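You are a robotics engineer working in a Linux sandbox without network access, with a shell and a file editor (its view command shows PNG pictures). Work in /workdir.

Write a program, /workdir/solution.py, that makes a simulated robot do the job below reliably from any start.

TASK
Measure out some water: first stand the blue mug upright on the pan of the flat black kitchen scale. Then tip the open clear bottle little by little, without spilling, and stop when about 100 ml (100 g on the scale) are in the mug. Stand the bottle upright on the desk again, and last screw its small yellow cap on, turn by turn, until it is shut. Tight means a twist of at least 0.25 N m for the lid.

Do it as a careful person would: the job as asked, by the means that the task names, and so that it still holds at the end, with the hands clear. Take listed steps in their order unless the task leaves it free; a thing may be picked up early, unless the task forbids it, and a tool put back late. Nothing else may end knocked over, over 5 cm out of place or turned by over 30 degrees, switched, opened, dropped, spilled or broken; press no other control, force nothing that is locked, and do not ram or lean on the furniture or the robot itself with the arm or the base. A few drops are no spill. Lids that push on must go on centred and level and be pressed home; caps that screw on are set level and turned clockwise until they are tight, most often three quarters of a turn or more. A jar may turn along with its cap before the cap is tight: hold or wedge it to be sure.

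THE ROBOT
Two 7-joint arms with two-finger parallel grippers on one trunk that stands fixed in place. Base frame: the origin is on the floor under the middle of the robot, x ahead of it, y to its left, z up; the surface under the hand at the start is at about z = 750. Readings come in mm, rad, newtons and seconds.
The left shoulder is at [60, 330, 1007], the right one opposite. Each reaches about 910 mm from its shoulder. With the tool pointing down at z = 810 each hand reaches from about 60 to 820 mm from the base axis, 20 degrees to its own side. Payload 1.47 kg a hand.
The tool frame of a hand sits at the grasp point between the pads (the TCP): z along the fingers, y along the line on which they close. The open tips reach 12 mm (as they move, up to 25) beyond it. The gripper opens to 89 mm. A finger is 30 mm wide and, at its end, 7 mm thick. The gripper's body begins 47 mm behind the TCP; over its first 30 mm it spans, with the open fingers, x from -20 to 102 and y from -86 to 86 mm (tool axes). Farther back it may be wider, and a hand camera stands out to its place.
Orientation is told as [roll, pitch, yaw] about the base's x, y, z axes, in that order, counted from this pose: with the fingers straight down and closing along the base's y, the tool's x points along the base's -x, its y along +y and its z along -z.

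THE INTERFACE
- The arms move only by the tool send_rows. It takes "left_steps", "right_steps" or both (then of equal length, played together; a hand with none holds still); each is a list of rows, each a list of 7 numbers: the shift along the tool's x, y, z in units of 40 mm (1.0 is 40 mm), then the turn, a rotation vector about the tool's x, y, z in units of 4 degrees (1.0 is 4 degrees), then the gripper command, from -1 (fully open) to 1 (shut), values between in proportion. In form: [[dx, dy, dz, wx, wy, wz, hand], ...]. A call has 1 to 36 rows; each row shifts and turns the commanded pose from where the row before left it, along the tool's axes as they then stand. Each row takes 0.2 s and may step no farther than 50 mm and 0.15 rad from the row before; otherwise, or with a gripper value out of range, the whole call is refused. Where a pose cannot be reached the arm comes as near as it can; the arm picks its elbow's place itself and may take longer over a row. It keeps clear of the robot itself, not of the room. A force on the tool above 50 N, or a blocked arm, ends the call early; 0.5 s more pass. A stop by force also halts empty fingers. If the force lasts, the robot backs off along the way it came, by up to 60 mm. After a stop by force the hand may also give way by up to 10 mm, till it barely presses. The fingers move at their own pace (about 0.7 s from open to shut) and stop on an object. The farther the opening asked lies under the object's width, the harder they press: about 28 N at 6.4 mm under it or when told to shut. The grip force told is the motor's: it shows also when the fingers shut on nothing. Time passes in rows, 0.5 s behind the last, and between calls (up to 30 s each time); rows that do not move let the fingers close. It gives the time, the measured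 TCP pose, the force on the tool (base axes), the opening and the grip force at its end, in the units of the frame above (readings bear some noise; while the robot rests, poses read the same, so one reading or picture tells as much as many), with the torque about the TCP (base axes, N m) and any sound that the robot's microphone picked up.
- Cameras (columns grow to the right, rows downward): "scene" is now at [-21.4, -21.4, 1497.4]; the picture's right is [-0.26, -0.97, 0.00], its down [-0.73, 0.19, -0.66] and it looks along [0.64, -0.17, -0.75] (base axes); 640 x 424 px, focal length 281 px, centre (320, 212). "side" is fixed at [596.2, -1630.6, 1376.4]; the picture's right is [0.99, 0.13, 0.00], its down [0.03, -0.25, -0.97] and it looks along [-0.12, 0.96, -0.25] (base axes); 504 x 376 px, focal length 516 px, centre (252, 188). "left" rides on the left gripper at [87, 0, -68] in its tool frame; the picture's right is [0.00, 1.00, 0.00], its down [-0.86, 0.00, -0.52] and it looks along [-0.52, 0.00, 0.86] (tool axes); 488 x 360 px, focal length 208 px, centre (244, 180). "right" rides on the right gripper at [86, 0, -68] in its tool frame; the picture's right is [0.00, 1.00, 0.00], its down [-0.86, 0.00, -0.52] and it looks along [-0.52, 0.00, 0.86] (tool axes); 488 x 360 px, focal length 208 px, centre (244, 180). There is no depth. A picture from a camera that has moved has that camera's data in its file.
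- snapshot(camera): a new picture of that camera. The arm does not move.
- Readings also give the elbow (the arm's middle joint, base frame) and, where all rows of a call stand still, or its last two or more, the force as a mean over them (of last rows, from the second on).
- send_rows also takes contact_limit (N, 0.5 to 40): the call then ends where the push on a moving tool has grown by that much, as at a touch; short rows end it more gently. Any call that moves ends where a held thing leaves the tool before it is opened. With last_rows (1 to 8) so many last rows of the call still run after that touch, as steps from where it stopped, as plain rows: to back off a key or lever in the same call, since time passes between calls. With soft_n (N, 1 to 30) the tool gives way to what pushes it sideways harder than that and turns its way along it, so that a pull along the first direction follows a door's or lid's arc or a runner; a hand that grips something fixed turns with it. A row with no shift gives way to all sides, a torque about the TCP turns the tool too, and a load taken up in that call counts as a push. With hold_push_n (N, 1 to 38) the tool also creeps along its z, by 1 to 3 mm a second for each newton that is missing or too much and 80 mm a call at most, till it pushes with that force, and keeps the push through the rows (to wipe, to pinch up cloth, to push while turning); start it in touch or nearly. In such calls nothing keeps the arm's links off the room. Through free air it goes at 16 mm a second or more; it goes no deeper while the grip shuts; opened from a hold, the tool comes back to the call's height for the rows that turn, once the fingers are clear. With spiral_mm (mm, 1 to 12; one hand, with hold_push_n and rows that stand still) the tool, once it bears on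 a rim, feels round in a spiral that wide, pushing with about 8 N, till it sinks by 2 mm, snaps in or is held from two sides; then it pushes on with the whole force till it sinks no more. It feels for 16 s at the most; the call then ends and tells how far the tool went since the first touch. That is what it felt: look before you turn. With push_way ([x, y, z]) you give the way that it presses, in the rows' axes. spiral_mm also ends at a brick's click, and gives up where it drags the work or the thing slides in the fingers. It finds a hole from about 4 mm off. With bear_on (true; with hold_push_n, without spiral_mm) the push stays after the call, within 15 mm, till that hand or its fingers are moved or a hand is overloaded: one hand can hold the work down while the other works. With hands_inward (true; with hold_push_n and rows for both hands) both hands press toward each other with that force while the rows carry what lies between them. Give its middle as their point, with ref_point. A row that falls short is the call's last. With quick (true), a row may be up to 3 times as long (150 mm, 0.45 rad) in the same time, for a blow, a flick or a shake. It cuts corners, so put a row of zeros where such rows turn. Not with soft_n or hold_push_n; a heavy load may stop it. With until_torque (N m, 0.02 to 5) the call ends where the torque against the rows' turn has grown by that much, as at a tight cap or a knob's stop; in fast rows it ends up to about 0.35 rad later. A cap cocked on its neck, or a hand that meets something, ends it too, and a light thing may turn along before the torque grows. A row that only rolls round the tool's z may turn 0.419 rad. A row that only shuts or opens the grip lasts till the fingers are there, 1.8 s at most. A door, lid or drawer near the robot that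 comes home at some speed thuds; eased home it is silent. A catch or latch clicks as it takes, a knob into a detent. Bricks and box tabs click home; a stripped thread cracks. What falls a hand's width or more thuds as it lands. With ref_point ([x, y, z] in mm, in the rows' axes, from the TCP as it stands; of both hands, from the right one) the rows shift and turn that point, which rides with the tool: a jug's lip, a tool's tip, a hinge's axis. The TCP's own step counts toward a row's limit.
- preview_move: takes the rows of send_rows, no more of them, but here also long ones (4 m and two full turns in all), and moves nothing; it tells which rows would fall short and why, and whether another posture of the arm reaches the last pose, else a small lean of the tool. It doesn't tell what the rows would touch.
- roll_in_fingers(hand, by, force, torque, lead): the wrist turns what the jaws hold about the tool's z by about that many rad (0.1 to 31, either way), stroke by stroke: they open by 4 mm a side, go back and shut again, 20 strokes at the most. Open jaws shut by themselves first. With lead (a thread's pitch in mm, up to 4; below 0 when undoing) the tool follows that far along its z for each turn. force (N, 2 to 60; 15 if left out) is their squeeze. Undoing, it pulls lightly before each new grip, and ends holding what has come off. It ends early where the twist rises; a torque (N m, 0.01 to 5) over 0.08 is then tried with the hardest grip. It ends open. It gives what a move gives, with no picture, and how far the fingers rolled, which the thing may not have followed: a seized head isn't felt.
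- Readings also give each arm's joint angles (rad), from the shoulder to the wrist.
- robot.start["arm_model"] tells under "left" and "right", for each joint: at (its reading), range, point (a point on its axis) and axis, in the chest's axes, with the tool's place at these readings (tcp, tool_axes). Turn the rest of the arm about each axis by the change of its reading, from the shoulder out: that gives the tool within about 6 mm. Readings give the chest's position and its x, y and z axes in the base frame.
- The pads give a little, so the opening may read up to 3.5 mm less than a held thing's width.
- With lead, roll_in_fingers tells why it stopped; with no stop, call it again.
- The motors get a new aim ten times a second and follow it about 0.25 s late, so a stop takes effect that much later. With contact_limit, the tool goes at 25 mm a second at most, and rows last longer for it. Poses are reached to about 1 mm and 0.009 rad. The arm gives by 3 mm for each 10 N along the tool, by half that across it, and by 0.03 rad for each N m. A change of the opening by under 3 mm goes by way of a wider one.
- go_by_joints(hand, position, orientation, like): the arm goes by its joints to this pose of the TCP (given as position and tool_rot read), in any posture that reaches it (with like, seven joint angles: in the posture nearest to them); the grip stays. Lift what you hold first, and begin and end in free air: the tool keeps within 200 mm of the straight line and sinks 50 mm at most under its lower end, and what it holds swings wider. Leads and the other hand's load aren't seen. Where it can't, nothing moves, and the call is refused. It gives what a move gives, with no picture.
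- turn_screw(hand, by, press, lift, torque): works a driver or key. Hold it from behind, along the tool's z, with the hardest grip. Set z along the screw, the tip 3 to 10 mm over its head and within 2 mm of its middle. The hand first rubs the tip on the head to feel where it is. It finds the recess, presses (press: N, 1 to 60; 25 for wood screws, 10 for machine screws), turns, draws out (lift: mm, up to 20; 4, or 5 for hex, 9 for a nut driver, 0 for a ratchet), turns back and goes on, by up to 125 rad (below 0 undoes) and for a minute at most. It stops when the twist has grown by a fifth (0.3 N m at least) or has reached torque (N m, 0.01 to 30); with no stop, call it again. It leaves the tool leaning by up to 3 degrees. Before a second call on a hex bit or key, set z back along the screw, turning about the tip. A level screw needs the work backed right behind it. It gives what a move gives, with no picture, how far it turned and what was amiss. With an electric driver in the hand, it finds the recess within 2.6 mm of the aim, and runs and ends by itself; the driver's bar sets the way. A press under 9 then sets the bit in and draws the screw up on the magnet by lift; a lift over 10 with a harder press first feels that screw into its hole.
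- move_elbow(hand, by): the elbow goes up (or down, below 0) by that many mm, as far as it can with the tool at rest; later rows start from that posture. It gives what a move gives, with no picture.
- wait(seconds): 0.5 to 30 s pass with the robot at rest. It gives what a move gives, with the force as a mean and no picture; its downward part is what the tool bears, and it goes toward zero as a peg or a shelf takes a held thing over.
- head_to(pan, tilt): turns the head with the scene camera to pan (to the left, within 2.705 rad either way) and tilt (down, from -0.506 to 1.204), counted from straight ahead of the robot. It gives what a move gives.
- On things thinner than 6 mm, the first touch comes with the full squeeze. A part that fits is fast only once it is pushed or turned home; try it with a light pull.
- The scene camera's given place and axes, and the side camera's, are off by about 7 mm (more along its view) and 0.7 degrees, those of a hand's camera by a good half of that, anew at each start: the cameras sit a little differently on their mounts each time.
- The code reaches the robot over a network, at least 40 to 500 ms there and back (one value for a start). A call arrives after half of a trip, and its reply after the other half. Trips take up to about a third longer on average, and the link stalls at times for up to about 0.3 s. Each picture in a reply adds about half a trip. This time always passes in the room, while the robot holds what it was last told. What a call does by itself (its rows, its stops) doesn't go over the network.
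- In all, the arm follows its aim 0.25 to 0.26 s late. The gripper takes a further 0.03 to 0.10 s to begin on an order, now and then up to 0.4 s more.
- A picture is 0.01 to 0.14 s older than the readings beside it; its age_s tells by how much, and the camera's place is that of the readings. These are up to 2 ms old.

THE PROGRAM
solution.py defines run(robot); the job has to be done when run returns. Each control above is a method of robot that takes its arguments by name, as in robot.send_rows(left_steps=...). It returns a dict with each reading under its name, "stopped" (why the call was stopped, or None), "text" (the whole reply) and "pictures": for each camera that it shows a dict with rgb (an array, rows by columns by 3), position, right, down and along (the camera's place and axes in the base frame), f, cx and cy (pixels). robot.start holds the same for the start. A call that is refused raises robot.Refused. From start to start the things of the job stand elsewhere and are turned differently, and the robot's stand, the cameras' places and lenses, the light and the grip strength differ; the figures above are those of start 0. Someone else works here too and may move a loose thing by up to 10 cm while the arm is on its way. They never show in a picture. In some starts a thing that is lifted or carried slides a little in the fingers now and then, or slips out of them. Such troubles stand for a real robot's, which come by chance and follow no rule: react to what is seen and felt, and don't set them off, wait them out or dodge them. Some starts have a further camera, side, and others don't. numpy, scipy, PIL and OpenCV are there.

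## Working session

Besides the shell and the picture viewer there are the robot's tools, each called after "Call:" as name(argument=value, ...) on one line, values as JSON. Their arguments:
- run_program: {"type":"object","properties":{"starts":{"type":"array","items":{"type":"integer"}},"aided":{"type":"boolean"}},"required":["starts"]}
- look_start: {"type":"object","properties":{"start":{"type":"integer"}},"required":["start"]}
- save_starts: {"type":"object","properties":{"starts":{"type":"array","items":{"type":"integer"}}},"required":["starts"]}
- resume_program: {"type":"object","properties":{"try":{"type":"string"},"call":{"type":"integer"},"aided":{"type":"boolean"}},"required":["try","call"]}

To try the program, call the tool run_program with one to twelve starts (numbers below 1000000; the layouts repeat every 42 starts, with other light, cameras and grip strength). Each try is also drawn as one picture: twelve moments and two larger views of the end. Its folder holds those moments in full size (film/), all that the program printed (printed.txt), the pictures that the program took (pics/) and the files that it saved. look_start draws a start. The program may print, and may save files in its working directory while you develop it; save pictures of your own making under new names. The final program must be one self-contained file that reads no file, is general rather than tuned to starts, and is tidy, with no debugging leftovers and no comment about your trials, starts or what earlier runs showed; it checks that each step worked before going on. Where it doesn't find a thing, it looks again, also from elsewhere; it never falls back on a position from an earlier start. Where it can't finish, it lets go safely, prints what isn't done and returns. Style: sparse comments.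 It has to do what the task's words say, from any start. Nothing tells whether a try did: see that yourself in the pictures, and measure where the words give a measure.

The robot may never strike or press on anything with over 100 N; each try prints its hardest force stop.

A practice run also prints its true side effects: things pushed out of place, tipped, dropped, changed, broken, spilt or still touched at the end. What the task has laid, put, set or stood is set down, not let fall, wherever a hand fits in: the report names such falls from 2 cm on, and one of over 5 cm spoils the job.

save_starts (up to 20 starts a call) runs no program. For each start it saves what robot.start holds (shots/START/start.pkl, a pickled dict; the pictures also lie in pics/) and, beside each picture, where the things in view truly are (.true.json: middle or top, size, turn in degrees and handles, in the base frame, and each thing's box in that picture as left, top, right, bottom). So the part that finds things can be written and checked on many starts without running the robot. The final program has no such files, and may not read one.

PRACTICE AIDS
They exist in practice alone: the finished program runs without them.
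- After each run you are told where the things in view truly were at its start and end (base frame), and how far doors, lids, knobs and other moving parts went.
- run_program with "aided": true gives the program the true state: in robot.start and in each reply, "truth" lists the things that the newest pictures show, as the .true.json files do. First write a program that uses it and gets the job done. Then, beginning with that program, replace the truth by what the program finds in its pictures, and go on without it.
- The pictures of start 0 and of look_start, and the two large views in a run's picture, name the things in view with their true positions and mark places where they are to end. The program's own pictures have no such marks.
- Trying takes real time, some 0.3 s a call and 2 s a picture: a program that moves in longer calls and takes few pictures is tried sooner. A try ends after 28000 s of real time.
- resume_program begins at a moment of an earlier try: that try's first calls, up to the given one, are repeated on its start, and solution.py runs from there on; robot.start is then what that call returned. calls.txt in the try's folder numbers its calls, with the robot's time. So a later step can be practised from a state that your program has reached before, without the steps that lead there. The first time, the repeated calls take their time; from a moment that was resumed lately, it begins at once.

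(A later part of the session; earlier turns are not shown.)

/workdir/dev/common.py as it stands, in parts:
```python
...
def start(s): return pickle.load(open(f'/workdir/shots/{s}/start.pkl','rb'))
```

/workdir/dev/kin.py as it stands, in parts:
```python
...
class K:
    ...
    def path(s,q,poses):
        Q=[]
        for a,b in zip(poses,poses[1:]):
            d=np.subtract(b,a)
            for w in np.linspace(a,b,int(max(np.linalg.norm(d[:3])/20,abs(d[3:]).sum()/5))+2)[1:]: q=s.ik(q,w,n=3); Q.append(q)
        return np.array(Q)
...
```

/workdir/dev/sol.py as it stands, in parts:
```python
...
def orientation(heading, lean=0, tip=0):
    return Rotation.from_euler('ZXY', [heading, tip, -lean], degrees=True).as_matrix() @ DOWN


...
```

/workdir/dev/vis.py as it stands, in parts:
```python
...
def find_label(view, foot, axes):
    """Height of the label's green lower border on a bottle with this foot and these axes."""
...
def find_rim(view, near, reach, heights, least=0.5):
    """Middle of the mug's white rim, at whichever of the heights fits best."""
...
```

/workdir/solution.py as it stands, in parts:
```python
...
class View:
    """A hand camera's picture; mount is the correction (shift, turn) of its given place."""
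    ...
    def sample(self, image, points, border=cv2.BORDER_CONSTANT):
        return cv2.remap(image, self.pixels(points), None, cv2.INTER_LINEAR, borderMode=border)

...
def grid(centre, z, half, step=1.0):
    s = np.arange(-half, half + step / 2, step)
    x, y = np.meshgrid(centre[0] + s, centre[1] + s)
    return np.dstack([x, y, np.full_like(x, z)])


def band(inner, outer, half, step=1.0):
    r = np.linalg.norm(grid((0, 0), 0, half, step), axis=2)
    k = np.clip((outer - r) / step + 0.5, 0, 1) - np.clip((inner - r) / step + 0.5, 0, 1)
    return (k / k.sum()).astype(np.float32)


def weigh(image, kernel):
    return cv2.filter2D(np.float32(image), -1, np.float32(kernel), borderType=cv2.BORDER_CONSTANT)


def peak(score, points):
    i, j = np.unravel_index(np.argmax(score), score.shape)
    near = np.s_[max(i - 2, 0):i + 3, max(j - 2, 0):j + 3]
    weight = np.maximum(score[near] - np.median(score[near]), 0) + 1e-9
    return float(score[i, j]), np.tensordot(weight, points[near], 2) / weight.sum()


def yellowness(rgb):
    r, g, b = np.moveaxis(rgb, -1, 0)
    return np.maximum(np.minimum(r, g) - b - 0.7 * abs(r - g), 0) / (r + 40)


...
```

View /tmp/caps.png

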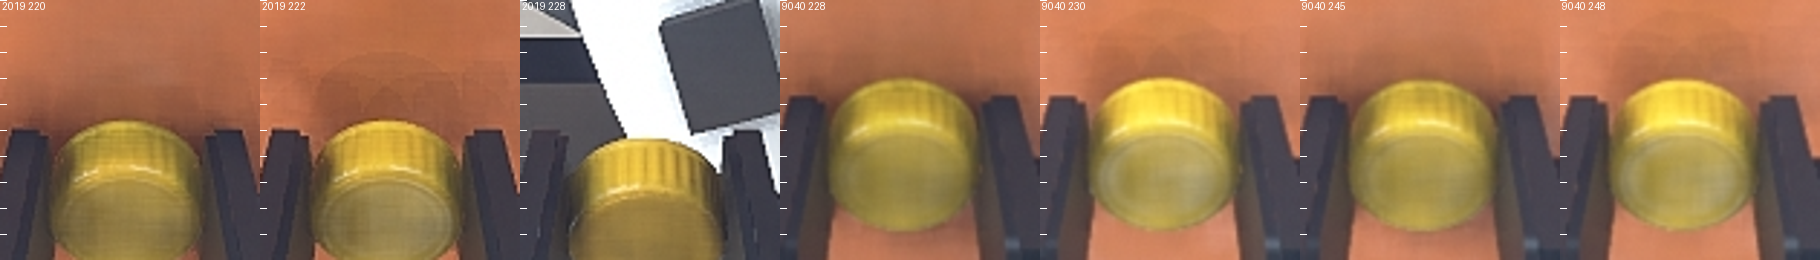

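View /tmp/displays.png

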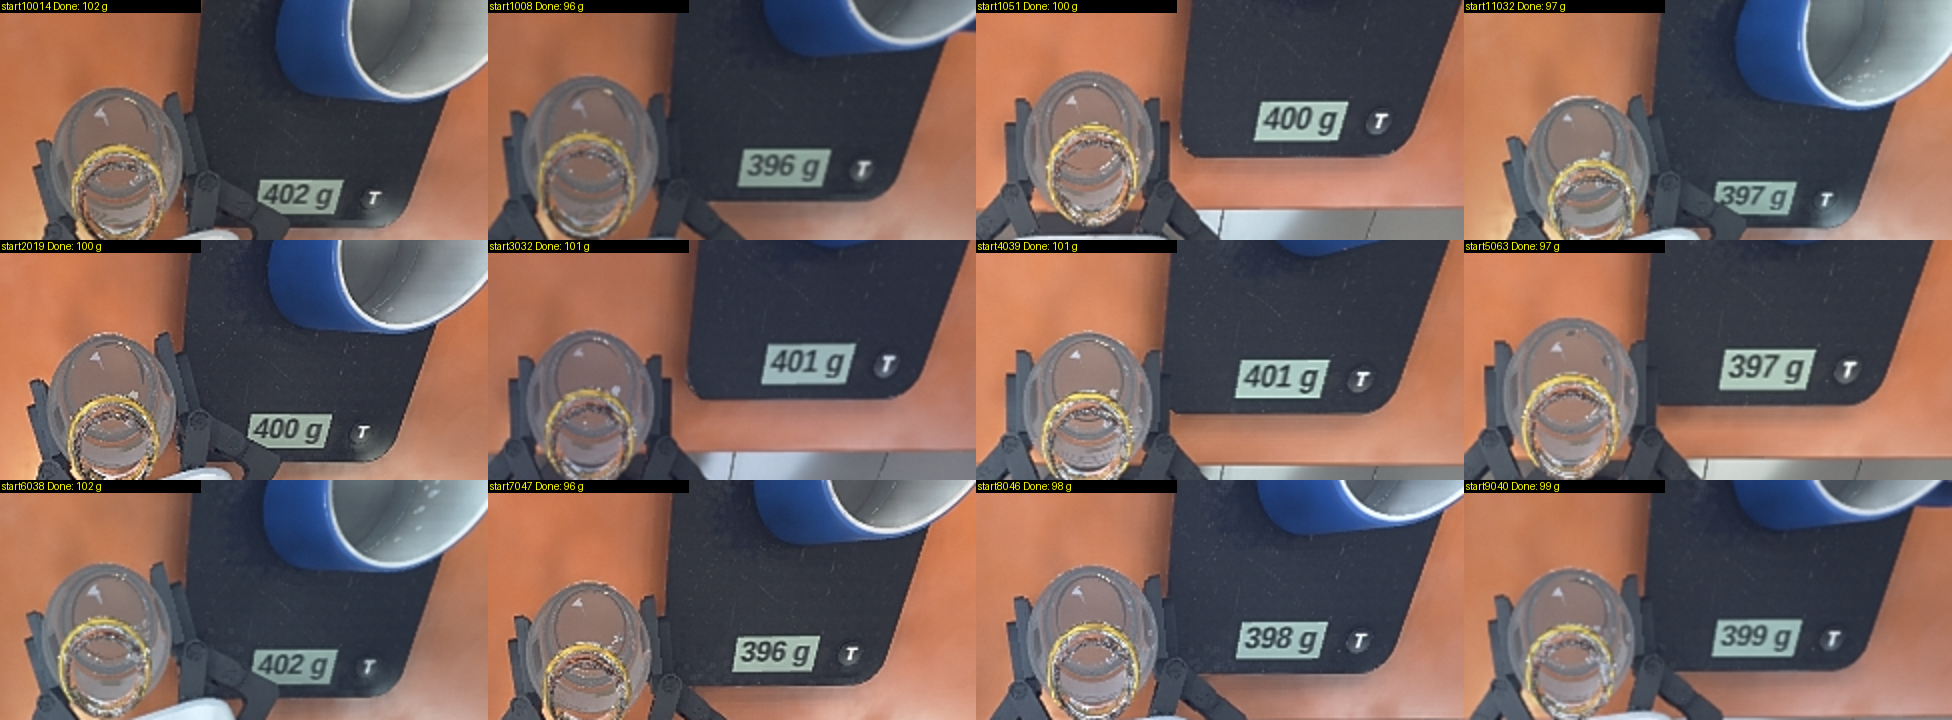

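```bash
cd /workdir && sed -n 1,135p solution.py; grep -n "yellowness" solution.py
```

```text
"""Weigh 100 g of water from the bottle into the mug, then stand the bottle and cap it.

Lengths are in mm and angles in degrees, in the base frame unless told otherwise.
"""
import itertools
from collections import namedtuple
from contextlib import suppress

import cv2
import numpy as np
from scipy.optimize import least_squares
from scipy.spatial.transform import Rotation

DESK = 750
PAN = DESK + 18
MUG_RADIUS, MUG_HEIGHT = 39, 95
BOTTLE_WIDTH, BOTTLE_HEIGHT, COLLAR_HEIGHT = 62, 213, 200
CAP_RADIUS, CAP_HEIGHT = 16, 13

# The display's type: ten columns a digit, then the unit.
FONT = np.array([[' .+*#'.index(c) / 4 for c in row.ljust(111)] for row in """\
  +###*.     *##.     +###*.   .####*.       *#*   ***####+   .*##*.  +########  .*###*+    +*##*
 +######   .####.    *######. .###*###.     *###   #######*  .######. +########  *##**##+  *######
 ##+  ##+  #*+##+   .##+ .##* *#*  .##+    .####   ##+       *#*..##*       *#* .##.  *#* .##+ .##+
.##.  *#*  +  ##.   .+*   *## .+.   ##*    *#+##  .##.      .##.           .##. +##   *## +##   *#*   *###+*#*
+##   +##    .##.         *#*      .##+   +#+.##  .##++++   .##  +.        *#+  .##.  *#* +##   +##  *##**###*
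+##   +##.    ##.        +##.    *###+   .#* .##  .#######. +##*###*      +##    +##*##*  +##.  *##. ##*  .##*
+##   +##.    ##+       *##+     ###*.   *#. .##  .##*++### +###++##*     ##+    .*####+  .###+*###..##+   ##*
+##   +##    .##.      *##+      ..*##+ +#+  .##   ..   +##.+##.  +##    +##    .##+ .*#*  +####*##.+##.   *#*
+##   +##    .##.     *##.          *## ##***###*+      .##++##   +##.   ##*    *##   +##.   .. +## +##.   *#*
.##.  *#*     ##.    *##.     *#+   *## #########*.++   +##..##.  +##   .##+    *#*   +##. ..   *#* .##+   ##*
 *#*..##+  ...##+.. .##*..... ###..+##*      .##  +##+ .###  *#* .*#*   +##.    +##.  *## .##+.+##+  ###..*##*
 .#####*  .########.+########..#######.      .##   *######.  .######.   +##      ###*###+  *#####*   .####*##*
  .+**+    ..++++++ .++++++++  .*###*.       .++    +*##+.    .+##+.    +*+       +*##*.    +*#*+     .+++ *#*
                                                                                                     ...   ##+
                                                                                                     *##..+##.
                                                                                                     .*#####+
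                                                                                                       .++.
""".splitlines()], np.float32)


def unit(angle):
    return np.array([np.cos(np.radians(angle)), np.sin(np.radians(angle))])


def azimuth(v):
    return np.degrees(np.arctan2(v[1], v[0]))


def apart(a, b):
    return float(np.linalg.norm(np.subtract(a[:2], b[:2])))


# ---------------------------------------------------------------- seeing

class View:
    """A hand camera's picture; mount is the correction (shift, turn) of its given place."""

    def __init__(self, picture, mount=np.zeros(6)):
        axes = np.array([picture[k] for k in ('right', 'down', 'along')]).T
        self.rgb = np.asarray(picture['rgb'], np.float32)
        self.eye = np.asarray(picture['position']) + axes @ mount[:3]
        self.axes = axes @ Rotation.from_rotvec(mount[3:], degrees=True).as_matrix()
        self.f = picture['f']
        self.centre = np.array([picture['cx'], picture['cy']]) - 0.5

    def pixels(self, points):
        q = (points - self.eye) @ self.axes
        uv = q[..., :2] / np.maximum(q[..., 2:], 1) * self.f + self.centre
        return np.where(q[..., 2:] > 1, uv, -9).astype(np.float32)

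    def sample(self, image, points, border=cv2.BORDER_CONSTANT):
        return cv2.remap(image, self.pixels(points), None, cv2.INTER_LINEAR, borderMode=border)

    def shows(self, points):
        return self.sample(unobstructed(self.rgb.shape), points) > 0


def unobstructed(shape):
    """Mask of the part of a hand camera's picture that the open fingers leave free."""
    v, u = np.indices(shape[:2]) / np.reshape(shape[:2], (2, 1, 1))
    u = abs(u - 0.5)
    return ((v < 0.6) | (v < 0.9) & (u < 0.14) | (v < 0.75) & (u > 0.33)).astype(np.uint8)


def grid(centre, z, half, step=1.0):
    s = np.arange(-half, half + step / 2, step)
    x, y = np.meshgrid(centre[0] + s, centre[1] + s)
    return np.dstack([x, y, np.full_like(x, z)])


def band(inner, outer, half, step=1.0):
    r = np.linalg.norm(grid((0, 0), 0, half, step), axis=2)
    k = np.clip((outer - r) / step + 0.5, 0, 1) - np.clip((inner - r) / step + 0.5, 0, 1)
    return (k / k.sum()).astype(np.float32)


def weigh(image, kernel):
    return cv2.filter2D(np.float32(image), -1, np.float32(kernel), borderType=cv2.BORDER_CONSTANT)


def peak(score, points):
    i, j = np.unravel_index(np.argmax(score), score.shape)
    near = np.s_[max(i - 2, 0):i + 3, max(j - 2, 0):j + 3]
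    weight = np.maximum(score[near] - np.median(score[near]), 0) + 1e-9
    return float(score[i, j]), np.tensordot(weight, points[near], 2) / weight.sum()


def yellowness(rgb):
    r, g, b = np.moveaxis(rgb, -1, 0)
    return np.maximum(np.minimum(r, g) - b - 0.7 * abs(r - g), 0) / (r + 40)


def blueness(rgb):
    r, g, b = np.moveaxis(rgb, -1, 0)
    return np.clip((b - np.maximum(r, g) - 0.08 * b) / 12 - 1, 0, 1)


def calibrate(pictures):
    """The camera's mount error, from the rays to features that several pictures share."""
    sift = cv2.SIFT_create(900, contrastThreshold=0.015)
    features = []
    for picture in pictures:
        grey = cv2.cvtColor(np.asarray(picture['rgb'], np.uint8), cv2.COLOR_RGB2GRAY)
        features.append(sift.detectAndCompute(grey, unobstructed(grey.shape)))
    pairs = []
    for (i, (ka, da)), (j, (kb, db)) in itertools.combinations(enumerate(features), 2):
        pairs += [(i, j, *ka[m.queryIdx].pt, *kb[m.trainIdx].pt)
                  for m, n in cv2.BFMatcher().knnMatch(da, db, k=2) if m.distance < 0.78 * n.distance]
    pairs = np.reshape(pairs, (-1, 6))
    views = [View(p) for p in pictures]
    eyes, axes = np.array([v.eye for v in views]), np.array([v.axes for v in views])

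    def rays(mount, index, uv):
        index = index.astype(int)
109:def yellowness(rgb):
155:    yellow = np.minimum(view.sample(yellowness(view.rgb), points), 0.3)
175:    yellow = np.sqrt(np.minimum(yellowness(view.rgb), 0.3))
194:    yellow = np.minimum(view.sample(yellowness(view.rgb), points), 0.3)
199:    yellow = view.sample(yellowness(view.rgb), points)
```

```bash
cd /workdir && sed -n 135,400p solution.py; cat dev/final.sh; ls dev; ls runs | sed 's/_start/ /' | awk '{a[$1]=a[$1]" "$2} END{for(k in a) print k,a[k]}' | sort
```

```text
        index = index.astype(int)
        d = np.c_[(uv - 0.25 - views[0].centre) / views[0].f, np.ones(len(uv))]
        d = Rotation.from_rotvec(mount[3:], degrees=True).apply(d / np.linalg.norm(d, axis=1)[:, None])
        return eyes[index] + axes[index] @ mount[:3], np.einsum('nij,nj->ni', axes[index], d)

    def miss(mount, pairs):
        (a, da), (b, db) = rays(mount, pairs[:, 0], pairs[:, 2:4]), rays(mount, pairs[:, 1], pairs[:, 4:])
        na, nb = np.cross(b - a, da), np.cross(b - a, db)
        return views[0].f * (na * db).sum(1) / np.sqrt((na ** 2 + nb ** 2).sum(1))

    mount, spread = np.zeros(6), np.array([5, 5, 5, 0.5, 0.5, 0.5])
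    for limit in (6, 2, 0.8):
        good = pairs[abs(miss(mount, pairs)) < limit]
        mount = least_squares(lambda m: np.r_[miss(m, good), 0.1 * m / spread], mount,
                              loss='cauchy', f_scale=limit / 4, x_scale=spread).x
    return mount if len(good) >= 80 else None


def collar_score(view, points, step):
    """How much each point looks like the middle of the yellow collar on the bottle's neck."""
    yellow = np.minimum(view.sample(yellowness(view.rgb), points), 0.3)
    ring = band(14.2, 16.2, 26, step)
    side = azimuth(np.moveaxis(grid((0, 0), 0, 26, step), 2, 0)) % 360 // 90
    quarters = [weigh(yellow, 4 * ring * (side == k)) for k in range(4)]
    around = weigh(yellow, band(-9, 8, 26, step) + band(21, 25, 26, step) / 2)
    return np.mean(np.sqrt(np.maximum(quarters, 0)), 0) ** 2 - around


def find_collar(views, near, reach):
    step = 1.0 if reach > 60 else 0.5
    points = grid(near, DESK + COLLAR_HEIGHT, reach + 26, step)
    seen = [v.shows(points) for v in views]
    score = sum(s * collar_score(v, points, step) for v, s in zip(views, seen))
    score, at = peak(score / np.maximum(sum(seen), len(views) / 2 + 0.5), points)
    return at[:2] if score > (0.045 if len(views) == 1 and reach > 60 else 0.035) else None


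def find_held_collar(view, near, axes):
    """The collar of a bottle with these axes, sought in the plane midway between the jaws."""
    points = near + grid((0, 0), 0, 30)[..., :2] @ axes[:, ::2].T
    yellow = np.sqrt(np.minimum(yellowness(view.rgb), 0.3))
    ring = [view.sample(yellow, points + 15 * axes[:, :2] @ unit(a)) for a in range(0, 360, 10)]
    score, at = peak(np.mean(ring, 0), points)
    return at if score > 0.14 else None


def find_label(view, foot, axes):
    """Height of the label's green lower border on a bottle with this foot and these axes."""
    facing = azimuth((view.eye - foot) @ axes)
    angle, height = np.meshgrid(facing + np.arange(-36, 37, 3), np.arange(100.0))
    points = foot + np.dstack([*(32 * unit(angle)), height]) @ axes.T
    r, g, b = np.moveaxis(view.sample(view.rgb, points), -1, 0)
    green = np.percentile(np.minimum(g - r, 2 * (g - b) + 10) / (g + 30), 35, axis=1)
    return int(np.argmax(green > 0.6 * green.max())) if green.max() > 0.1 else None


def find_cap(view, near, reach, z=DESK + CAP_HEIGHT / 2):
    step = 2.0 if reach > 60 else 0.5
    points = grid(near, z, reach + 32, step)
    yellow = np.minimum(view.sample(yellowness(view.rgb), points), 0.3)
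    score, at = peak(weigh(yellow, band(-1, 16, 32, step) - band(22, 30, 32, step)), points)
    if score < 0.17:
        return None
    points = grid(at, z, 26, 0.5)
    yellow = view.sample(yellowness(view.rgb), points)
    return points[yellow > 0.5 * np.median(yellow[32:-32, 32:-32])].mean(0)[:2]


def find_display(view, near, reach):
    """Middle of the scale's display, pale on black, and the way from there to the pan."""
    points = grid(near, PAN, reach + 50, 1.5)
    rgb = view.sample(view.rgb, points)
    pale = np.where(view.shows(points), rgb[..., 1] - 1.5 * np.maximum(rgb[..., 0] - rgb[..., 1], 0), 0)
    bright = np.where(view.shows(points), rgb.max(2), 120).astype(np.float32)
    offsets = grid((0, 0), 0, 45, 1.5)[..., :2]
    found = []
    for turn in range(-30, 31, 6):
        out = np.maximum(abs(offsets @ unit(turn)) - 12, abs(offsets @ unit(turn + 90)) - 30)
        inner, outer = [np.clip(2.5 - abs(out - d), 0, 1).astype(np.float32) for d in (-2.5, 3.5)]
        score = weigh(pale, inner / inner.sum()) - weigh(bright, outer / outer.sum())
        found.append((*peak(score, points), turn))
    score, at, turn = max(found, key=lambda f: f[0])
    return (at[:2], turn) if score > 30 else None


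def find_blue(views, near, reach):
    """Rough place of the mug."""
    points = grid(near, DESK + MUG_HEIGHT / 2, reach, 4)
    blue = sum(v.sample(blueness(v.rgb), points) for v in views)
    blue /= np.maximum(sum(v.shows(points) for v in views), len(views) / 2 + 0.5)
    score, at = peak(weigh(blue, band(-9, 45, 48, 4)), points)
    return at[:2] if score > 0.08 else None


def find_rim(view, near, reach, heights, least=0.5):
    """Middle of the mug's white rim, at whichever of the heights fits best."""
    white = np.log(np.minimum(view.rgb[..., 0], view.rgb[..., 2]) + 25)
    inward = -grid((0, 0), 0, 42) / MUG_RADIUS * band(37.7, 40, 42)[..., None]
    found = []
    for z in heights:
        points = grid(near, z, reach + 42)
        dy, dx = np.gradient(cv2.GaussianBlur(view.sample(white, points, cv2.BORDER_REPLICATE), (0, 0), 0.9))
        size = np.hypot(dx, dy) + 0.03
        score = weigh(dx / size, inward[..., 0]) + weigh(dy / size, inward[..., 1])
        found.append(peak(score[42:-42, 42:-42], points[42:-42, 42:-42]))
    score, at = max(found, key=lambda f: f[0])
    return at if score > least else None


def find_handle(view, rim):
    """Azimuth of the mug's handle, seen from above."""
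    angles = np.arange(360.0)
    arc = [(50, 14), (58, 14), (64, 18), (69, 26), (72, 38)]
    points = np.array([np.c_[rim[:2] + out * unit(angles).T, np.full(360, rim[2] - down)] for out, down in arc])
    blue = view.sample(blueness(view.rgb), points).mean(0)
    offset = abs((angles[:, None] - angles + 180) % 360 - 180)
    score = (np.maximum(8 - offset, 0) / 64 - (abs(offset - 16) < 5) / 18) @ blue
    return angles[score.argmax()] if score.max() > 0.3 else None


def bare_desk(views, points):
    """Which points some picture shows in the desk's orange."""
    r, g, b = np.moveaxis([v.sample(v.rgb, points) for v in views], -1, 0)
    return ((r > 120) & (r - g > 35) & (g - b > 15)).any(0)


def draw_display(digits, blur):
    """The display as it would look, at 0.55 mm a pixel; None stands for any digit."""
    glyphs = np.hsplit(FONT[:, :100], 10)
    ink = np.hstack([np.mean(glyphs, 0) if d is None else glyphs[d] for d in digits]
                    + [0 * FONT[:, :5], FONT[:, 100:]])
    size = min(2.12, 93 / ink.shape[1])
    place = np.array([[size, 0, 60 - size * (ink.shape[1] - 1) / 2], [0, size, 28 - size * 7.85]])
    face = np.zeros((57, 121), np.float32)
    face[7:50, 6:115] = 1
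    return cv2.GaussianBlur(face - cv2.warpAffine(ink, place, (121, 57)), (0, 0), blur)


def read_display(view, middle, turn):
    """The number of grams shown, or None."""
    down, right = 0.55 * np.mgrid[-38:39, -70:71][..., None]
    points = np.r_[middle, PAN] - down * np.r_[unit(turn), 0] - right * np.r_[unit(turn + 90), 0]
    patch = view.sample(view.rgb[..., 1], points)
    fit, digits = max(match_digits(patch, count) for count in (1, 2, 3))
    return int(''.join(map(str, digits))) if fit > 0.9 else None


def match_digits(patch, count):
    def detail(image):
        d = (image - cv2.GaussianBlur(image, (0, 0), 6))[9:46, 10:111].ravel()
        return (d - d.mean()) / (np.linalg.norm(d - d.mean()) + 1e-6)

    digits, blur = [None] * count, 1.8
    x, y = cv2.minMaxLoc(cv2.matchTemplate(patch, draw_display(digits, blur), cv2.TM_CCOEFF_NORMED))[3]
    warp = np.float32([[1, 0, x], [0, 1, y]])
    for _ in range(2):
        try:
            warp = cv2.findTransformECC(draw_display(digits, blur), patch, warp, cv2.MOTION_AFFINE,
                                        (cv2.TERM_CRITERIA_COUNT, 12, 0), None, 3)[1]
        except cv2.error:
            return 0, []
        seen = detail(cv2.warpAffine(patch, warp, (121, 57), flags=cv2.INTER_LINEAR | cv2.WARP_INVERSE_MAP))
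        for i in range(count):
            digits = max((digits[:i] + [d] + digits[i + 1:] for d in range(10)),
                         key=lambda guess: seen @ detail(draw_display(guess, blur)))
        fit, blur = max((seen @ detail(draw_display(digits, b)), b) for b in (0.8, 1.3, 1.8, 2.4, 3.0))
    return fit, digits


def find_scale(view, near, reach):
    display = find_display(view, near, reach)
    return display if display and read_display(view, *display) is not None else None


# ---------------------------------------------------------------- moving

# The fingers point down, lean toward the heading, and tip about it; the camera is behind them.
Pose = namedtuple('Pose', 'x y z heading lean tip', defaults=(0, 0))

DOWN = np.diag([-1.0, 1, -1])
HAND_OUTLINE = np.array([(x, y * side, z) for side in (-1, 1) for x, y, z in [
    (-15, 52, 12), (15, 52, 12), (-20, 70, -20), (20, 70, -20), (-20, 86, -47), (20, 86, -47),
    (-20, 86, -77), (20, 86, -77), (60, 25, -47), (102, 25, -47), (102, 25, -90),
    (-75, 25, -70), (-75, 25, -115), (40, 45, -120), (40, 45, -180)]])
HOME = {'left': Pose(440, 280, 1120, 30), 'right': Pose(380, -280, 1120, -30)}
HOME_JOINTS = [0.8, -0.5, -0.35, 2.0, -0.2, 1.6, -2.4]
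SHOULDER = {'left': (60, 330), 'right': (60, -330)}
OVERHEAD = DESK + 275


class Stop(Exception):
    """The job cannot go on."""


class Slipped(Stop):
    def __str__(self):
        return 'a thing slipped in the fingers'


def orientation(heading, lean=0, tip=0):
    return Rotation.from_euler('ZXY', [heading, tip, -lean], degrees=True).as_matrix() @ DOWN


def turn_between(a, b):
    return Rotation.from_matrix(a.T @ b).as_rotvec(degrees=True)


def clearance(pose, centre, radius, top):
    """Gap between the open hand and an upright cylinder."""
    points = pose[:3] + HAND_OUTLINE @ orientation(*pose[3:]).T
    return np.maximum(np.linalg.norm(points[:, :2] - centre, axis=1) - radius, points[:, 2] - top).min()


class Arm:
    def __init__(self, robot, side, readings):
        self.robot, self.side, self.readings = robot, side, readings
        self.grip = -1
        self.mount = np.zeros(6)
        self.aim = self.measured_pose((0, 0, 0))

    def reading(self, name):
        return np.array(self.readings[f'{self.side}_{name}'], float)

    @property
    def position(self):
        return self.reading('position')

    @property
    def axes(self):
        return Rotation.from_euler('xyz', self.reading('tool_rot')).as_matrix() @ DOWN

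    def measured_pose(self, guess):
        def misfit(change):
            return np.r_[turn_between(self.axes, orientation(*(guess + change))), 0.02 * change]
        return Pose(*self.position, *(guess + least_squares(misfit, np.zeros(3)).x))

    def wrist_turn(self, place, heading):
        """How far the last joint is from its middle with the fingers pointing down."""
        middle = azimuth(np.subtract(place[:2], SHOULDER[self.side])) + (180 if self.side == 'left' else -180)
        return abs(heading - middle)

    def call(self, control, **arguments):
        reply = getattr(self.robot, control)(**arguments)
        self.readings.update(reply)
        return reply

    def picture(self):
        return self.robot.snapshot(camera=self.side)['pictures'][self.side]

    def look(self):
        return View(self.picture(), self.mount)

    def plan(self, poses, step=30, turn=7, from_aim=False):
        way = [np.array(self.aim if from_aim else self.measured_pose(self.aim[3:]))]
        for pose in poses:
            change = pose - way[-1]
            count = int(max(np.linalg.norm(change[:3]) / step, abs(change[3:]).sum() / turn)) + 1
            way.extend(np.linspace(way[-1], pose, count + 1)[1:])
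        rows, axes = [], orientation(*self.aim[3:]) if from_aim else self.axes
        for a, b in zip(way, way[1:]):
            following = orientation(*b[3:])
            rows.append(np.r_[(b - a)[:3] @ axes / 40, turn_between(axes, following) / 4, self.grip].tolist())
            axes = following
        return way, rows

    def can_reach(self, *poses):
cd /workdir/dev; cat vis.py job.py | grep -vE '^\s+\w+\.[sn]=' > ../solution.py; python -m py_compile ../solution.py
a1.py
a2.py
a3.py
a4.py
aided.py
ba0.py
build.sh
common.py
dig.py
e.py
ed.py
final.sh
font.txt
inj.py
job.py
job_v15.py
kin.py
log.txt
m.png
m2.png
mkfont.py
mont.py
mount0.pkl
mount1.pkl
mount2.pkl
mount3.pkl
mount32.pkl
mount33.pkl
mount8.pkl
p1.py
proto_base.py
rl.py
sol.py
t1.py
t2.py
t3.py
t4.py
t5.py
t6.py
t7.py
tail.py
vis.py
vis_v15.py
004  0
005  0
006  0
007  0
008  0
009  0
010  0
011  0
012  1 2 3 32 33 8
013  0
014  3 32
015  2 32 33 4 5 8
016  132 133 135 136 137 138 139 140 141 142 143 144
017  175 177 187 188 189 190 191 192 193 194 195 196
018  233 239 240 241 244 245 246 247 248 249 250 251
019  0 1 2 3 4
020  1
021  10014 1008 1051 11032 2019 3032 4039 5063 6038 7047 8046 9040
```

```bash
cd /workdir && cat > dev/t8.py <<'E'
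import sys,glob,json,numpy as np,importlib
sys.dont_write_bytecode=True
sys.path.insert(0,'/workdir'); sys.path.insert(0,'/workdir/dev')
from PIL import Image
import solution as S
def pic(f):
    p=json.load(open(f[:-4]+'.json')); p['rgb']=np.array(Image.open(f).convert('RGB')); return p
def toolview(p):
    # camera in a canonical frame: tool down at the origin
    R=S.DOWN
    q=dict(p); q['position']=R@np.array([87,0,-68.]); q['right']=R@np.array([0,1,0.]); q['down']=R@np.array([-.855,0,-.519]); q['along']=R@np.array([-.519,0,.855])
    return S.View(q)
def score(v,z=-26+6.5):
    points = S.grid((0,0), z, 52, .5)
    y = np.minimum(v.sample(S.yellowness(v.rgb), points), 0.3)
    s,at=S.peak(S.weigh(y, S.band(-1, 16, 32, .5) - S.band(22, 30, 32, .5)), points)
    points = S.grid(at, z, 26, 0.5)
    y = v.sample(S.yellowness(v.rgb), points)
    m=y > 0.5 * np.median(y[32:-32, 32:-32])
    return s, points[m].mean(0)[:2] if m.any() else at[:2], m.sum()
def held(d):
    out=[]
    for f in sorted(glob.glob(d+'/pics/*_left.png'))[-30:]:
        p=pic(f); v=toolview(p); s,c,a=score(v)
        if s>0.09 and a>3000 and np.linalg.norm(c)<15: out.append((f,v,s,c,a))
    return out
if __name__=='__main__':
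    for d in sorted(glob.glob('runs/01[5-8]*')+glob.glob('runs/021*')):
        H=held(d)
        if H: print(d[5:].ljust(16),' | '.join(f'{f[-12:-9]} {s:.3f} {c[0]-H[0][3][0]:+.1f},{c[1]-H[0][3][1]:+.1f}' for f,v,s,c,a in H))
E
python3 dev/t8.py
```

```text
015_start2       216 0.284 +0.0,+0.0 | 218 0.283 -0.1,-0.0 | 223 0.268 -0.1,-0.1 | 224 0.268 -0.1,-0.1
015_start32      234 0.277 +0.0,+0.0 | 236 0.280 -0.2,+0.0 | 241 0.253 +0.5,-0.5 | 242 0.251 +0.5,-0.5
015_start33      226 0.256 +0.0,+0.0 | 228 0.253 -0.1,-0.0 | 233 0.229 -0.1,-0.3 | 234 0.227 -0.1,-0.3
015_start4       282 0.260 +0.0,+0.0 | 284 0.256 -0.0,+0.1 | 289 0.232 -0.1,-0.0 | 290 0.232 -0.1,-0.0
015_start5       296 0.228 +0.0,+0.0 | 298 0.232 -0.1,+0.1 | 303 0.217 +4.2,-0.3 | 304 0.216 +4.2,-0.3 | 321 0.241 -1.1,+0.2 | 323 0.248 -1.1,+0.2 | 327 0.225 -0.6,-0.5 | 328 0.227 -0.6,-0.5
015_start8       215 0.238 +0.0,+0.0 | 217 0.244 -0.1,+0.2 | 221 0.200 -0.6,+0.1 | 222 0.204 -0.6,+0.2
016_start132     227 0.240 +0.0,+0.0 | 229 0.238 -0.0,-0.0 | 234 0.206 +0.0,-0.3 | 235 0.206 -0.0,-0.3
016_start136     215 0.264 +0.0,+0.0 | 217 0.243 +0.5,+0.0 | 221 0.245 +5.4,-0.0 | 222 0.243 +5.4,-0.1 | 241 0.264 -2.6,-0.2 | 243 0.248 -2.6,-0.1 | 247 0.235 +5.8,-0.0 | 249 0.235 +5.8,-0.0 | 267 0.265 -0.1,-0.2 | 269 0.244 -0.1,-0.2 | 274 0.231 -0.2,-0.1 | 275 0.229 -0.2,-0.1
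016_start137     229 0.255 +0.0,+0.0 | 231 0.242 -0.0,-0.0 | 236 0.221 -0.1,+0.1 | 237 0.221 -0.1,+0.0
016_start138     211 0.266 +0.0,+0.0 | 213 0.245 -0.1,-0.1 | 218 0.245 +0.5,-0.4 | 219 0.244 +0.4,-0.4
016_start139     215 0.252 +0.0,+0.0 | 217 0.246 -0.1,-0.0 | 222 0.223 +0.0,-0.3 | 223 0.224 +0.0,-0.3
016_start140     287 0.256 +0.0,+0.0 | 289 0.257 -0.1,-0.0 | 293 0.233 +2.8,-0.5 | 294 0.236 +2.8,-0.6
016_start141     221 0.281 +0.0,+0.0 | 223 0.280 +0.0,+0.1 | 227 0.232 +0.1,+0.1 | 228 0.234 +0.1,+0.1
016_start142     220 0.283 +0.0,+0.0 | 222 0.280 -0.0,+0.0 | 226 0.228 -0.6,+0.2 | 227 0.229 -0.6,+0.1
016_start143     217 0.285 +0.0,+0.0 | 219 0.286 -0.1,+0.0 | 224 0.259 +1.2,-0.1 | 225 0.257 +1.2,-0.2
016_start144     249 0.230 +0.0,+0.0 | 251 0.218 +0.0,+0.2 | 256 0.217 +0.3,-0.5 | 257 0.218 +0.4,-0.4
017_start175     261 0.255 +0.0,+0.0 | 263 0.246 -0.1,+0.1 | 268 0.218 -0.4,+0.5 | 269 0.217 -0.4,+0.4
017_start177     223 0.253 +0.0,+0.0 | 225 0.241 +0.0,-0.0 | 230 0.235 -0.1,-0.4 | 231 0.238 -0.0,-0.4
017_start187     212 0.261 +0.0,+0.0 | 214 0.253 +0.0,+0.0 | 219 0.225 -0.0,+0.2 | 220 0.224 -0.0,+0.3
017_start188     212 0.266 +0.0,+0.0 | 214 0.252 -0.1,-0.1 | 219 0.253 +0.3,-0.7 | 220 0.251 +0.3,-0.7
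017_start189     218 0.275 +0.0,+0.0 | 220 0.268 +0.0,+0.1 | 224 0.228 -0.1,+0.2 | 225 0.229 -0.1,+0.1
017_start190     217 0.264 +0.0,+0.0 | 219 0.248 +0.0,-0.0 | 223 0.241 -0.0,-0.2 | 224 0.242 -0.0,-0.1
017_start192     303 0.285 +0.0,+0.0 | 305 0.288 -0.1,+0.0 | 310 0.256 +0.7,-0.1 | 311 0.254 +0.7,-0.2
017_start193     216 0.266 +0.0,+0.0 | 218 0.252 -0.1,-0.1 | 222 0.232 -0.1,-0.0 | 223 0.233 -0.2,-0.0
017_start194     228 0.278 +0.0,+0.0 | 230 0.274 -0.0,-0.0 | 235 0.234 +1.4,+0.2 | 236 0.233 +1.4,+0.2
017_start195     222 0.255 +0.0,+0.0 | 224 0.243 -0.1,+0.1 | 229 0.225 +0.3,-0.4 | 230 0.224 +0.3,-0.4
017_start196     219 0.264 +0.0,+0.0 | 221 0.261 -0.0,-0.0 | 226 0.236 +0.4,-0.3 | 227 0.233 +0.4,-0.3
018_start233     254 0.259 +0.0,+0.0 | 256 0.248 -0.1,-0.0 | 261 0.227 -0.3,+0.3 | 262 0.229 -0.3,+0.3
018_start239     279 0.269 +0.0,+0.0 | 281 0.265 -0.1,-0.0 | 285 0.242 +0.3,-0.3 | 286 0.242 +0.3,-0.4
018_start240     219 0.267 +0.0,+0.0 | 221 0.267 -0.0,+0.0 | 226 0.221 +1.7,-0.0 | 227 0.220 +1.8,-0.0
018_start241     294 0.258 +0.0,+0.0 | 296 0.254 -0.1,+0.1 | 301 0.216 -0.2,+0.2 | 302 0.219 -0.1,+0.2
018_start244     226 0.233 +0.0,+0.0 | 228 0.229 -0.0,+0.1 | 232 0.200 -0.3,+0.1 | 233 0.197 -0.3,+0.1
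018_start245     234 0.244 +0.0,+0.0 | 236 0.235 -0.1,-0.1 | 240 0.217 -0.3,-0.3 | 241 0.218 -0.3,-0.3
018_start246     296 0.250 +0.0,+0.0 | 298 0.242 -0.0,+0.2 | 302 0.214 -0.2,+0.3 | 303 0.218 -0.3,+0.3
018_start247     216 0.264 +0.0,+0.0 | 218 0.259 +0.0,+0.3 | 223 0.251 +0.1,-0.1 | 224 0.251 +0.1,-0.1
018_start248     220 0.268 +0.0,+0.0 | 223 0.256 -0.0,+0.1 | 227 0.229 -0.3,+0.4 | 228 0.232 -0.3,+0.4
018_start249     219 0.213 +0.0,+0.0 | 222 0.192 -0.0,+0.0 | 226 0.207 -0.0,-0.3 | 227 0.207 -0.0,-0.2
018_start250     234 0.244 +0.0,+0.0 | 236 0.232 -0.0,-0.1 | 241 0.227 +0.4,-0.8 | 242 0.230 +0.4,-0.8
018_start251     233 0.249 +0.0,+0.0 | 235 0.251 -0.0,+0.0 | 240 0.237 +0.4,-0.2 | 241 0.234 +0.4,-0.2
021_start10014   272 0.247 +0.0,+0.0 | 274 0.232 -0.0,-0.1 | 279 0.222 +0.4,-0.4 | 280 0.219 +0.4,-0.5
021_start1008    217 0.230 +0.0,+0.0 | 219 0.220 -0.1,-0.1 | 224 0.218 -0.1,-0.2 | 225 0.214 -0.1,-0.3
021_start1051    212 0.236 +0.0,+0.0 | 214 0.231 +0.0,+0.4 | 219 0.205 +3.3,+1.1 | 220 0.206 +3.4,+1.0
021_start11032   223 0.246 +0.0,+0.0 | 225 0.249 -0.0,-0.0 | 230 0.243 +1.8,-0.5 | 231 0.244 +1.8,-0.4
021_start2019    220 0.223 +0.0,+0.0 | 222 0.211 -0.0,-0.0 | 227 0.198 +6.0,-0.4 | 228 0.200 +6.0,-0.4 | 246 0.215 +2.2,+0.1 | 248 0.204 +2.2,-0.0 | 253 0.203 +2.6,-0.3 | 254 0.201 +2.6,-0.4
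021_start3032    213 0.225 +0.0,+0.0 | 216 0.226 -0.1,+0.2 | 220 0.205 +1.4,+0.4 | 221 0.203 +1.5,+0.4
021_start4039    221 0.272 +0.0,+0.0 | 223 0.265 -0.1,+0.0 | 228 0.223 -0.2,+0.3 | 229 0.223 -0.3,+0.3
021_start5063    225 0.266 +0.0,+0.0 | 227 0.256 +0.0,+0.0 | 232 0.230 -0.2,+0.2 | 233 0.228 -0.2,+0.3
021_start6038    276 0.267 +0.0,+0.0 | 278 0.273 -0.1,-0.0 | 283 0.258 +0.4,-0.6 | 284 0.258 +0.4,-0.6
021_start7047    215 0.240 +0.0,+0.0 | 217 0.241 -0.0,+0.1 | 221 0.220 +0.0,-0.3 | 222 0.219 +0.1,-0.2
021_start8046    228 0.250 +0.0,+0.0 | 230 0.244 -0.1,+0.1 | 235 0.218 +0.1,-0.0 | 236 0.220 +0.1,-0.1
021_start9040    228 0.260 +0.0,+0.0 | 230 0.244 -0.1,+0.1 | 245 0.257 +0.2,-0.0 | 248 0.247 +0.1,+0.1 | 252 0.226 -0.1,+0.3 | 253 0.223 -0.1,+0.3
```

```bash
cd /workdir && sed -n 196,222p runs/021_start9040/calls.txt; echo; sed -n 33,48p runs/021_start9040/calls.txt; cp solution.py dev/solution_final_021.py; md5sum solution.py runs/021_start9040/solution.py
python3 - <<'E'
import glob,json
for s in (5063,8046):
    for f in sorted(glob.glob(f'/workdir/runs/021_start{s}/pics/*_right.json'))[6:14]:
        print(s,f[-14:-5],json.load(open(f))['position'])
E
```

```text
196 285.2 s send_rows
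197 286.8 s send_rows
198 287.1 s snapshot
199 288.6 s send_rows
200 288.9 s snapshot
201 291.4 s send_rows
202 292.5 s send_rows
203 294.1 s send_rows
204 295.1 s send_rows
205 296.4 s send_rows
206 296.6 s snapshot
207 299.3 s send_rows
208 299.6 s snapshot
209 301.5 s send_rows
210 301.8 s snapshot
211 302.9 s send_rows
212 304.7 s send_rows
213 306.3 s send_rows
214 306.6 s snapshot
215 308.1 s send_rows
216 308.4 s snapshot
217 311.8 s send_rows
218 314.1 s send_rows
219 315.1 s send_rows
220 315.4 s snapshot
221 315.9 s snapshot
222 317.2 s send_rows

33 65.2 s send_rows
34 69.2 s send_rows
35 71.1 s send_rows
36 71.4 s snapshot
37 73.3 s send_rows
38 73.6 s snapshot
39 74.1 s snapshot
40 78.1 s send_rows
41 78.3 s snapshot
42 79.9 s send_rows
43 81.3 s send_rows
44 83.3 s send_rows
45 84.6 s send_rows
46 84.9 s snapshot
47 85.4 s snapshot
48 86.6 s send_rows
867e7193ec85724d4ad20c382276ea83  solution.py
867e7193ec85724d4ad20c382276ea83  runs/021_start9040/solution.py
5063 033_right [497.1, -328.0, 1093.2]
5063 038_right [575.4, -339.1, 1008.3]
5063 040_right [617.7, -320.6, 948.3]
5063 044_right [566.0, -342.0, 1091.5]
5063 046_right [587.3, -401.6, 1093.0]
5063 051_right [592.0, -392.8, 1005.1]
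5063 053_right [631.1, -372.1, 950.0]
5063 058_right [633.0, -373.2, 890.9]
8046 033_right [447.7, -178.7, 1091.6]
8046 038_right [499.2, -195.9, 1007.5]
8046 040_right [541.8, -172.9, 948.2]
8046 044_right [491.9, -201.2, 1090.8]
8046 046_right [423.3, -266.3, 1092.1]
8046 051_right [432.4, -265.9, 1006.9]
8046 053_right [473.5, -247.4, 947.9]
8046 058_right [473.7, -247.6, 890.8]
```

```bash
cd /workdir && cat > solution.py <<'E'
def run(robot):
    print(robot.start['stopped'])
    print(robot.start['text'][:1500])
E
```

```text
(no output)
```

Call:
resume_program(try="021_start9040", call=201)

```text
start 9040: the program ran to its end; ended at 292 s after 0 calls; force stops 0; side effects: bottle is still touched; picture: runs/022_start9040/film.png
truly, at the start (base frame, mm): mug middle [438.0, -305.0, 797.0], turned -133.0 degrees; kitchen scale pan top [498.0, -120.0, 768.0], turned -90.0 degrees; water bottle middle [496.0, 70.0, 856.0], turned 5.0 degrees; orange desk middle [717.0, 330.0, 375.0], turned -90.0 degrees; kitchen scale tare button middle [394.0, -175.0, 769.0], slid to -0.0 (shut 0.0, open 2.0); kitchen scale middle [480.0, -120.0, 759.0], turned -90.0 degrees; lid middle [450.0, 150.0, 756.0], turned -90.0 degrees
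truly, at the end (base frame, mm): mug middle [491.0, -136.0, 815.0], turned -111.0 degrees; kitchen scale pan top [498.0, -120.0, 768.0], turned -90.0 degrees; water bottle middle [407.0, 16.0, 857.0], turned 18.0 degrees; orange desk middle [717.0, 330.0, 375.0], turned -90.0 degrees; lid middle [450.0, 148.0, 770.0], turned -100.0 degrees; kitchen scale middle [480.0, -120.0, 759.0], turned -90.0 degrees; kitchen scale tare button middle [394.0, -174.0, 769.0], slid to -0.0 (shut 0.0, open 2.0); chess clock middle [645.0, 80.0, 773.0], turned -90.0 degrees; clock lever middle [658.0, 80.0, 800.0], turned to 3.5 degrees (shut -4.0, open 4.0); white jack plug middle [715.0, 136.0, 754.0], turned 9.0 degrees; wooden piece tray middle [632.0, 335.0, 757.0], turned -86.0 degrees; white serial lead middle [737.0, 222.0, 755.0]; tester clear key middle [797.0, 74.0, 777.0], slid to -0.0 (shut 0.0, open 2.0); tester ping key middle [797.0, 116.0, 777.0], slid to -0.0 (shut 0.0, open 2.0); pen middle [670.0, -300.0, 755.0], turned -10.0 degrees; serial link tester middle [812.0, 101.0, 763.0], turned -90.0 degrees
truly, parts that move: kitchen scale tare button slides from 0 (shut) to 2 (open) mm: -0 at the start, -0 to -0 on the way, -0 at the end; clock lever turns from -4 (shut) to 4 (open) degrees: 3.5 at the start, 3.5 to 3.5 on the way, 3.5 at the end; tester ping key slides from 0 (shut) to 2 (open) mm: -0 at the start, -0 to -0 on the way, -0 at the end; tester clear key slides from 0 (shut) to 2 (open) mm: -0 at the start, -0 to -0 on the way, -0 at the end; top desk pedestal drawer slides from 0 (shut) to 455 (open) mm: 0 at the start, 0 to 0 on the way, 0 at the end
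None
clock: 291.4
left_position: [447.6, 148.4, 1024.0]
left_tool_rot: [0.002, 0.002, -2.22]
left_ft_force: [0.2, 1.0, 0.2]
left_torque: [0.0, 0.01, -0.01]
left_opening: 15.2
left_gripper_force: 3.0
left_joint angles: [0.239, -0.175, 0.185, 2.059, 0.033, 1.25, 1.333]
left_elbow: [57.7, 322.4, 1304.8]
right_position: [407.7, 16.2, 850.5]
right_tool_rot: [0.01, -1.184, 0.119]
right_ft_force: [0.0, 0.1, -0.1]
right_torque: [-0.01, -0.04, 0.02]
right_opening: 59.6
right_gripper_force: 27.1
right_joint angles: [0.567, 0.225, 0.527, 2.513, -2.0, 1.059, -0.475]
right_elbow: [139.0, -247.6, 1283.5]
left joints allow a turn about the tool's z of: [4.363, -1.745]
chest position: [-0.0, -0.1, 1007.2]
chest axes: [[1.0, 0.0, 0.0], [0.0, 1.0, 0.0], [0.0, 0.0, 1.0]]
heard: thud
```

```bash
cd /workdir && cp dev/solution_final_021.py solution.py && md5sum solution.py runs/021_start9040/solution.py
```

```text
867e7193ec85724d4ad20c382276ea83  solution.py
867e7193ec85724d4ad20c382276ea83  runs/021_start9040/solution.py
```

```bash
cd /workdir && cat > dev/t9.py <<'E'
import sys; sys.dont_write_bytecode=True; sys.path.insert(0,'/workdir/dev')
from t8 import *
def view(p,R):
    q=dict(p); q['position']=R@np.array([86,0,-68.]); q['right']=R@np.array([0,1,0.]); q['down']=R@np.array([-.855,0,-.519]); q['along']=R@np.array([-.519,0,.855])
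    return S.View(q)
for d in sorted(glob.glob('runs/021*')):
    mug,lab=[],[]
    for f in sorted(glob.glob(d+'/pics/*_right.png'))[6:]:
        p=pic(f); z=-.519*np.array(p['down'])+.855*np.array(p['along'])
        if z[2]<-.95 and p['position'][2]<940:
            r=S.find_rim(view(p,S.DOWN),(0,0),14,np.arange(-20,33,1),0.3); mug.append(None if r is None else round(r[2]))
        elif z[2]>-.6:
            lab.append(S.find_label(view(p,S.orientation(0,68)),np.array([0,0,-100.]),np.eye(3)))
    print(d[9:].ljust(11),'mug rim',mug,' bottle label',lab)
E
python3 dev/t9.py; rm -rf __pycache__; cmp solution.py runs/021_start1008/solution.py && echo "solution.py is the tested file"
```

```text
start10014  mug rim [18, 18, 18, 18, 18, 18, 18]  bottle label [66, 66, 66, 66, 66, 66, 64]
start1008   mug rim [21, 21, 21, 21, 21, 21, 21]  bottle label [71, 71, 70, 71, 66, 66, 71]
start1051   mug rim [26, 26, 26, 26, 27, 21, 22]  bottle label [59, 59, 54, 54, 54, 54, 54, 48, 59]
start11032  mug rim [18, 18, 18, 18, 18, 18, 18]  bottle label [62, 62, 62, 62, 62, 62, 62, 62, 62]
start2019   mug rim [32, 31, 31, 31, 31, 31]  bottle label [67, 67, 67, 67, 67, 67, 67]
start3032   mug rim [27, 27, 27, 27, 27, 27, 27, 27]  bottle label [65, 65, 65, 65, 64, 65, 65]
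start4039   mug rim [23, 22, 22, 23, 24, 23, 24]  bottle label [66, 65, 66, 65, 65, 65, 65]
start5063   mug rim [22, 21, 21, 21, 21, 21, 21, 21]  bottle label [63, 63, 63, 63, 63, 63, 63]
start6038   mug rim [21, 21, 21, 21, 13, 6]  bottle label [67, 67, 63, 63, 62, 63, 63, 62, 66]
start7047   mug rim [20, 20, 20, 21, 20, 20, 20]  bottle label [64, 64, 64, 64, 64, 64, 62]
start8046   mug rim [24, 24, 24, 25, 25, 25, 21, 21]  bottle label [65, 65, 65, 64, 64, 65, 64]
start9040   mug rim [20, 20, 20, -13, 18, 18, 18, 18, 17]  bottle label [69, 69, 69, 69, 69, 69, 68]
solution.py is the tested file
```

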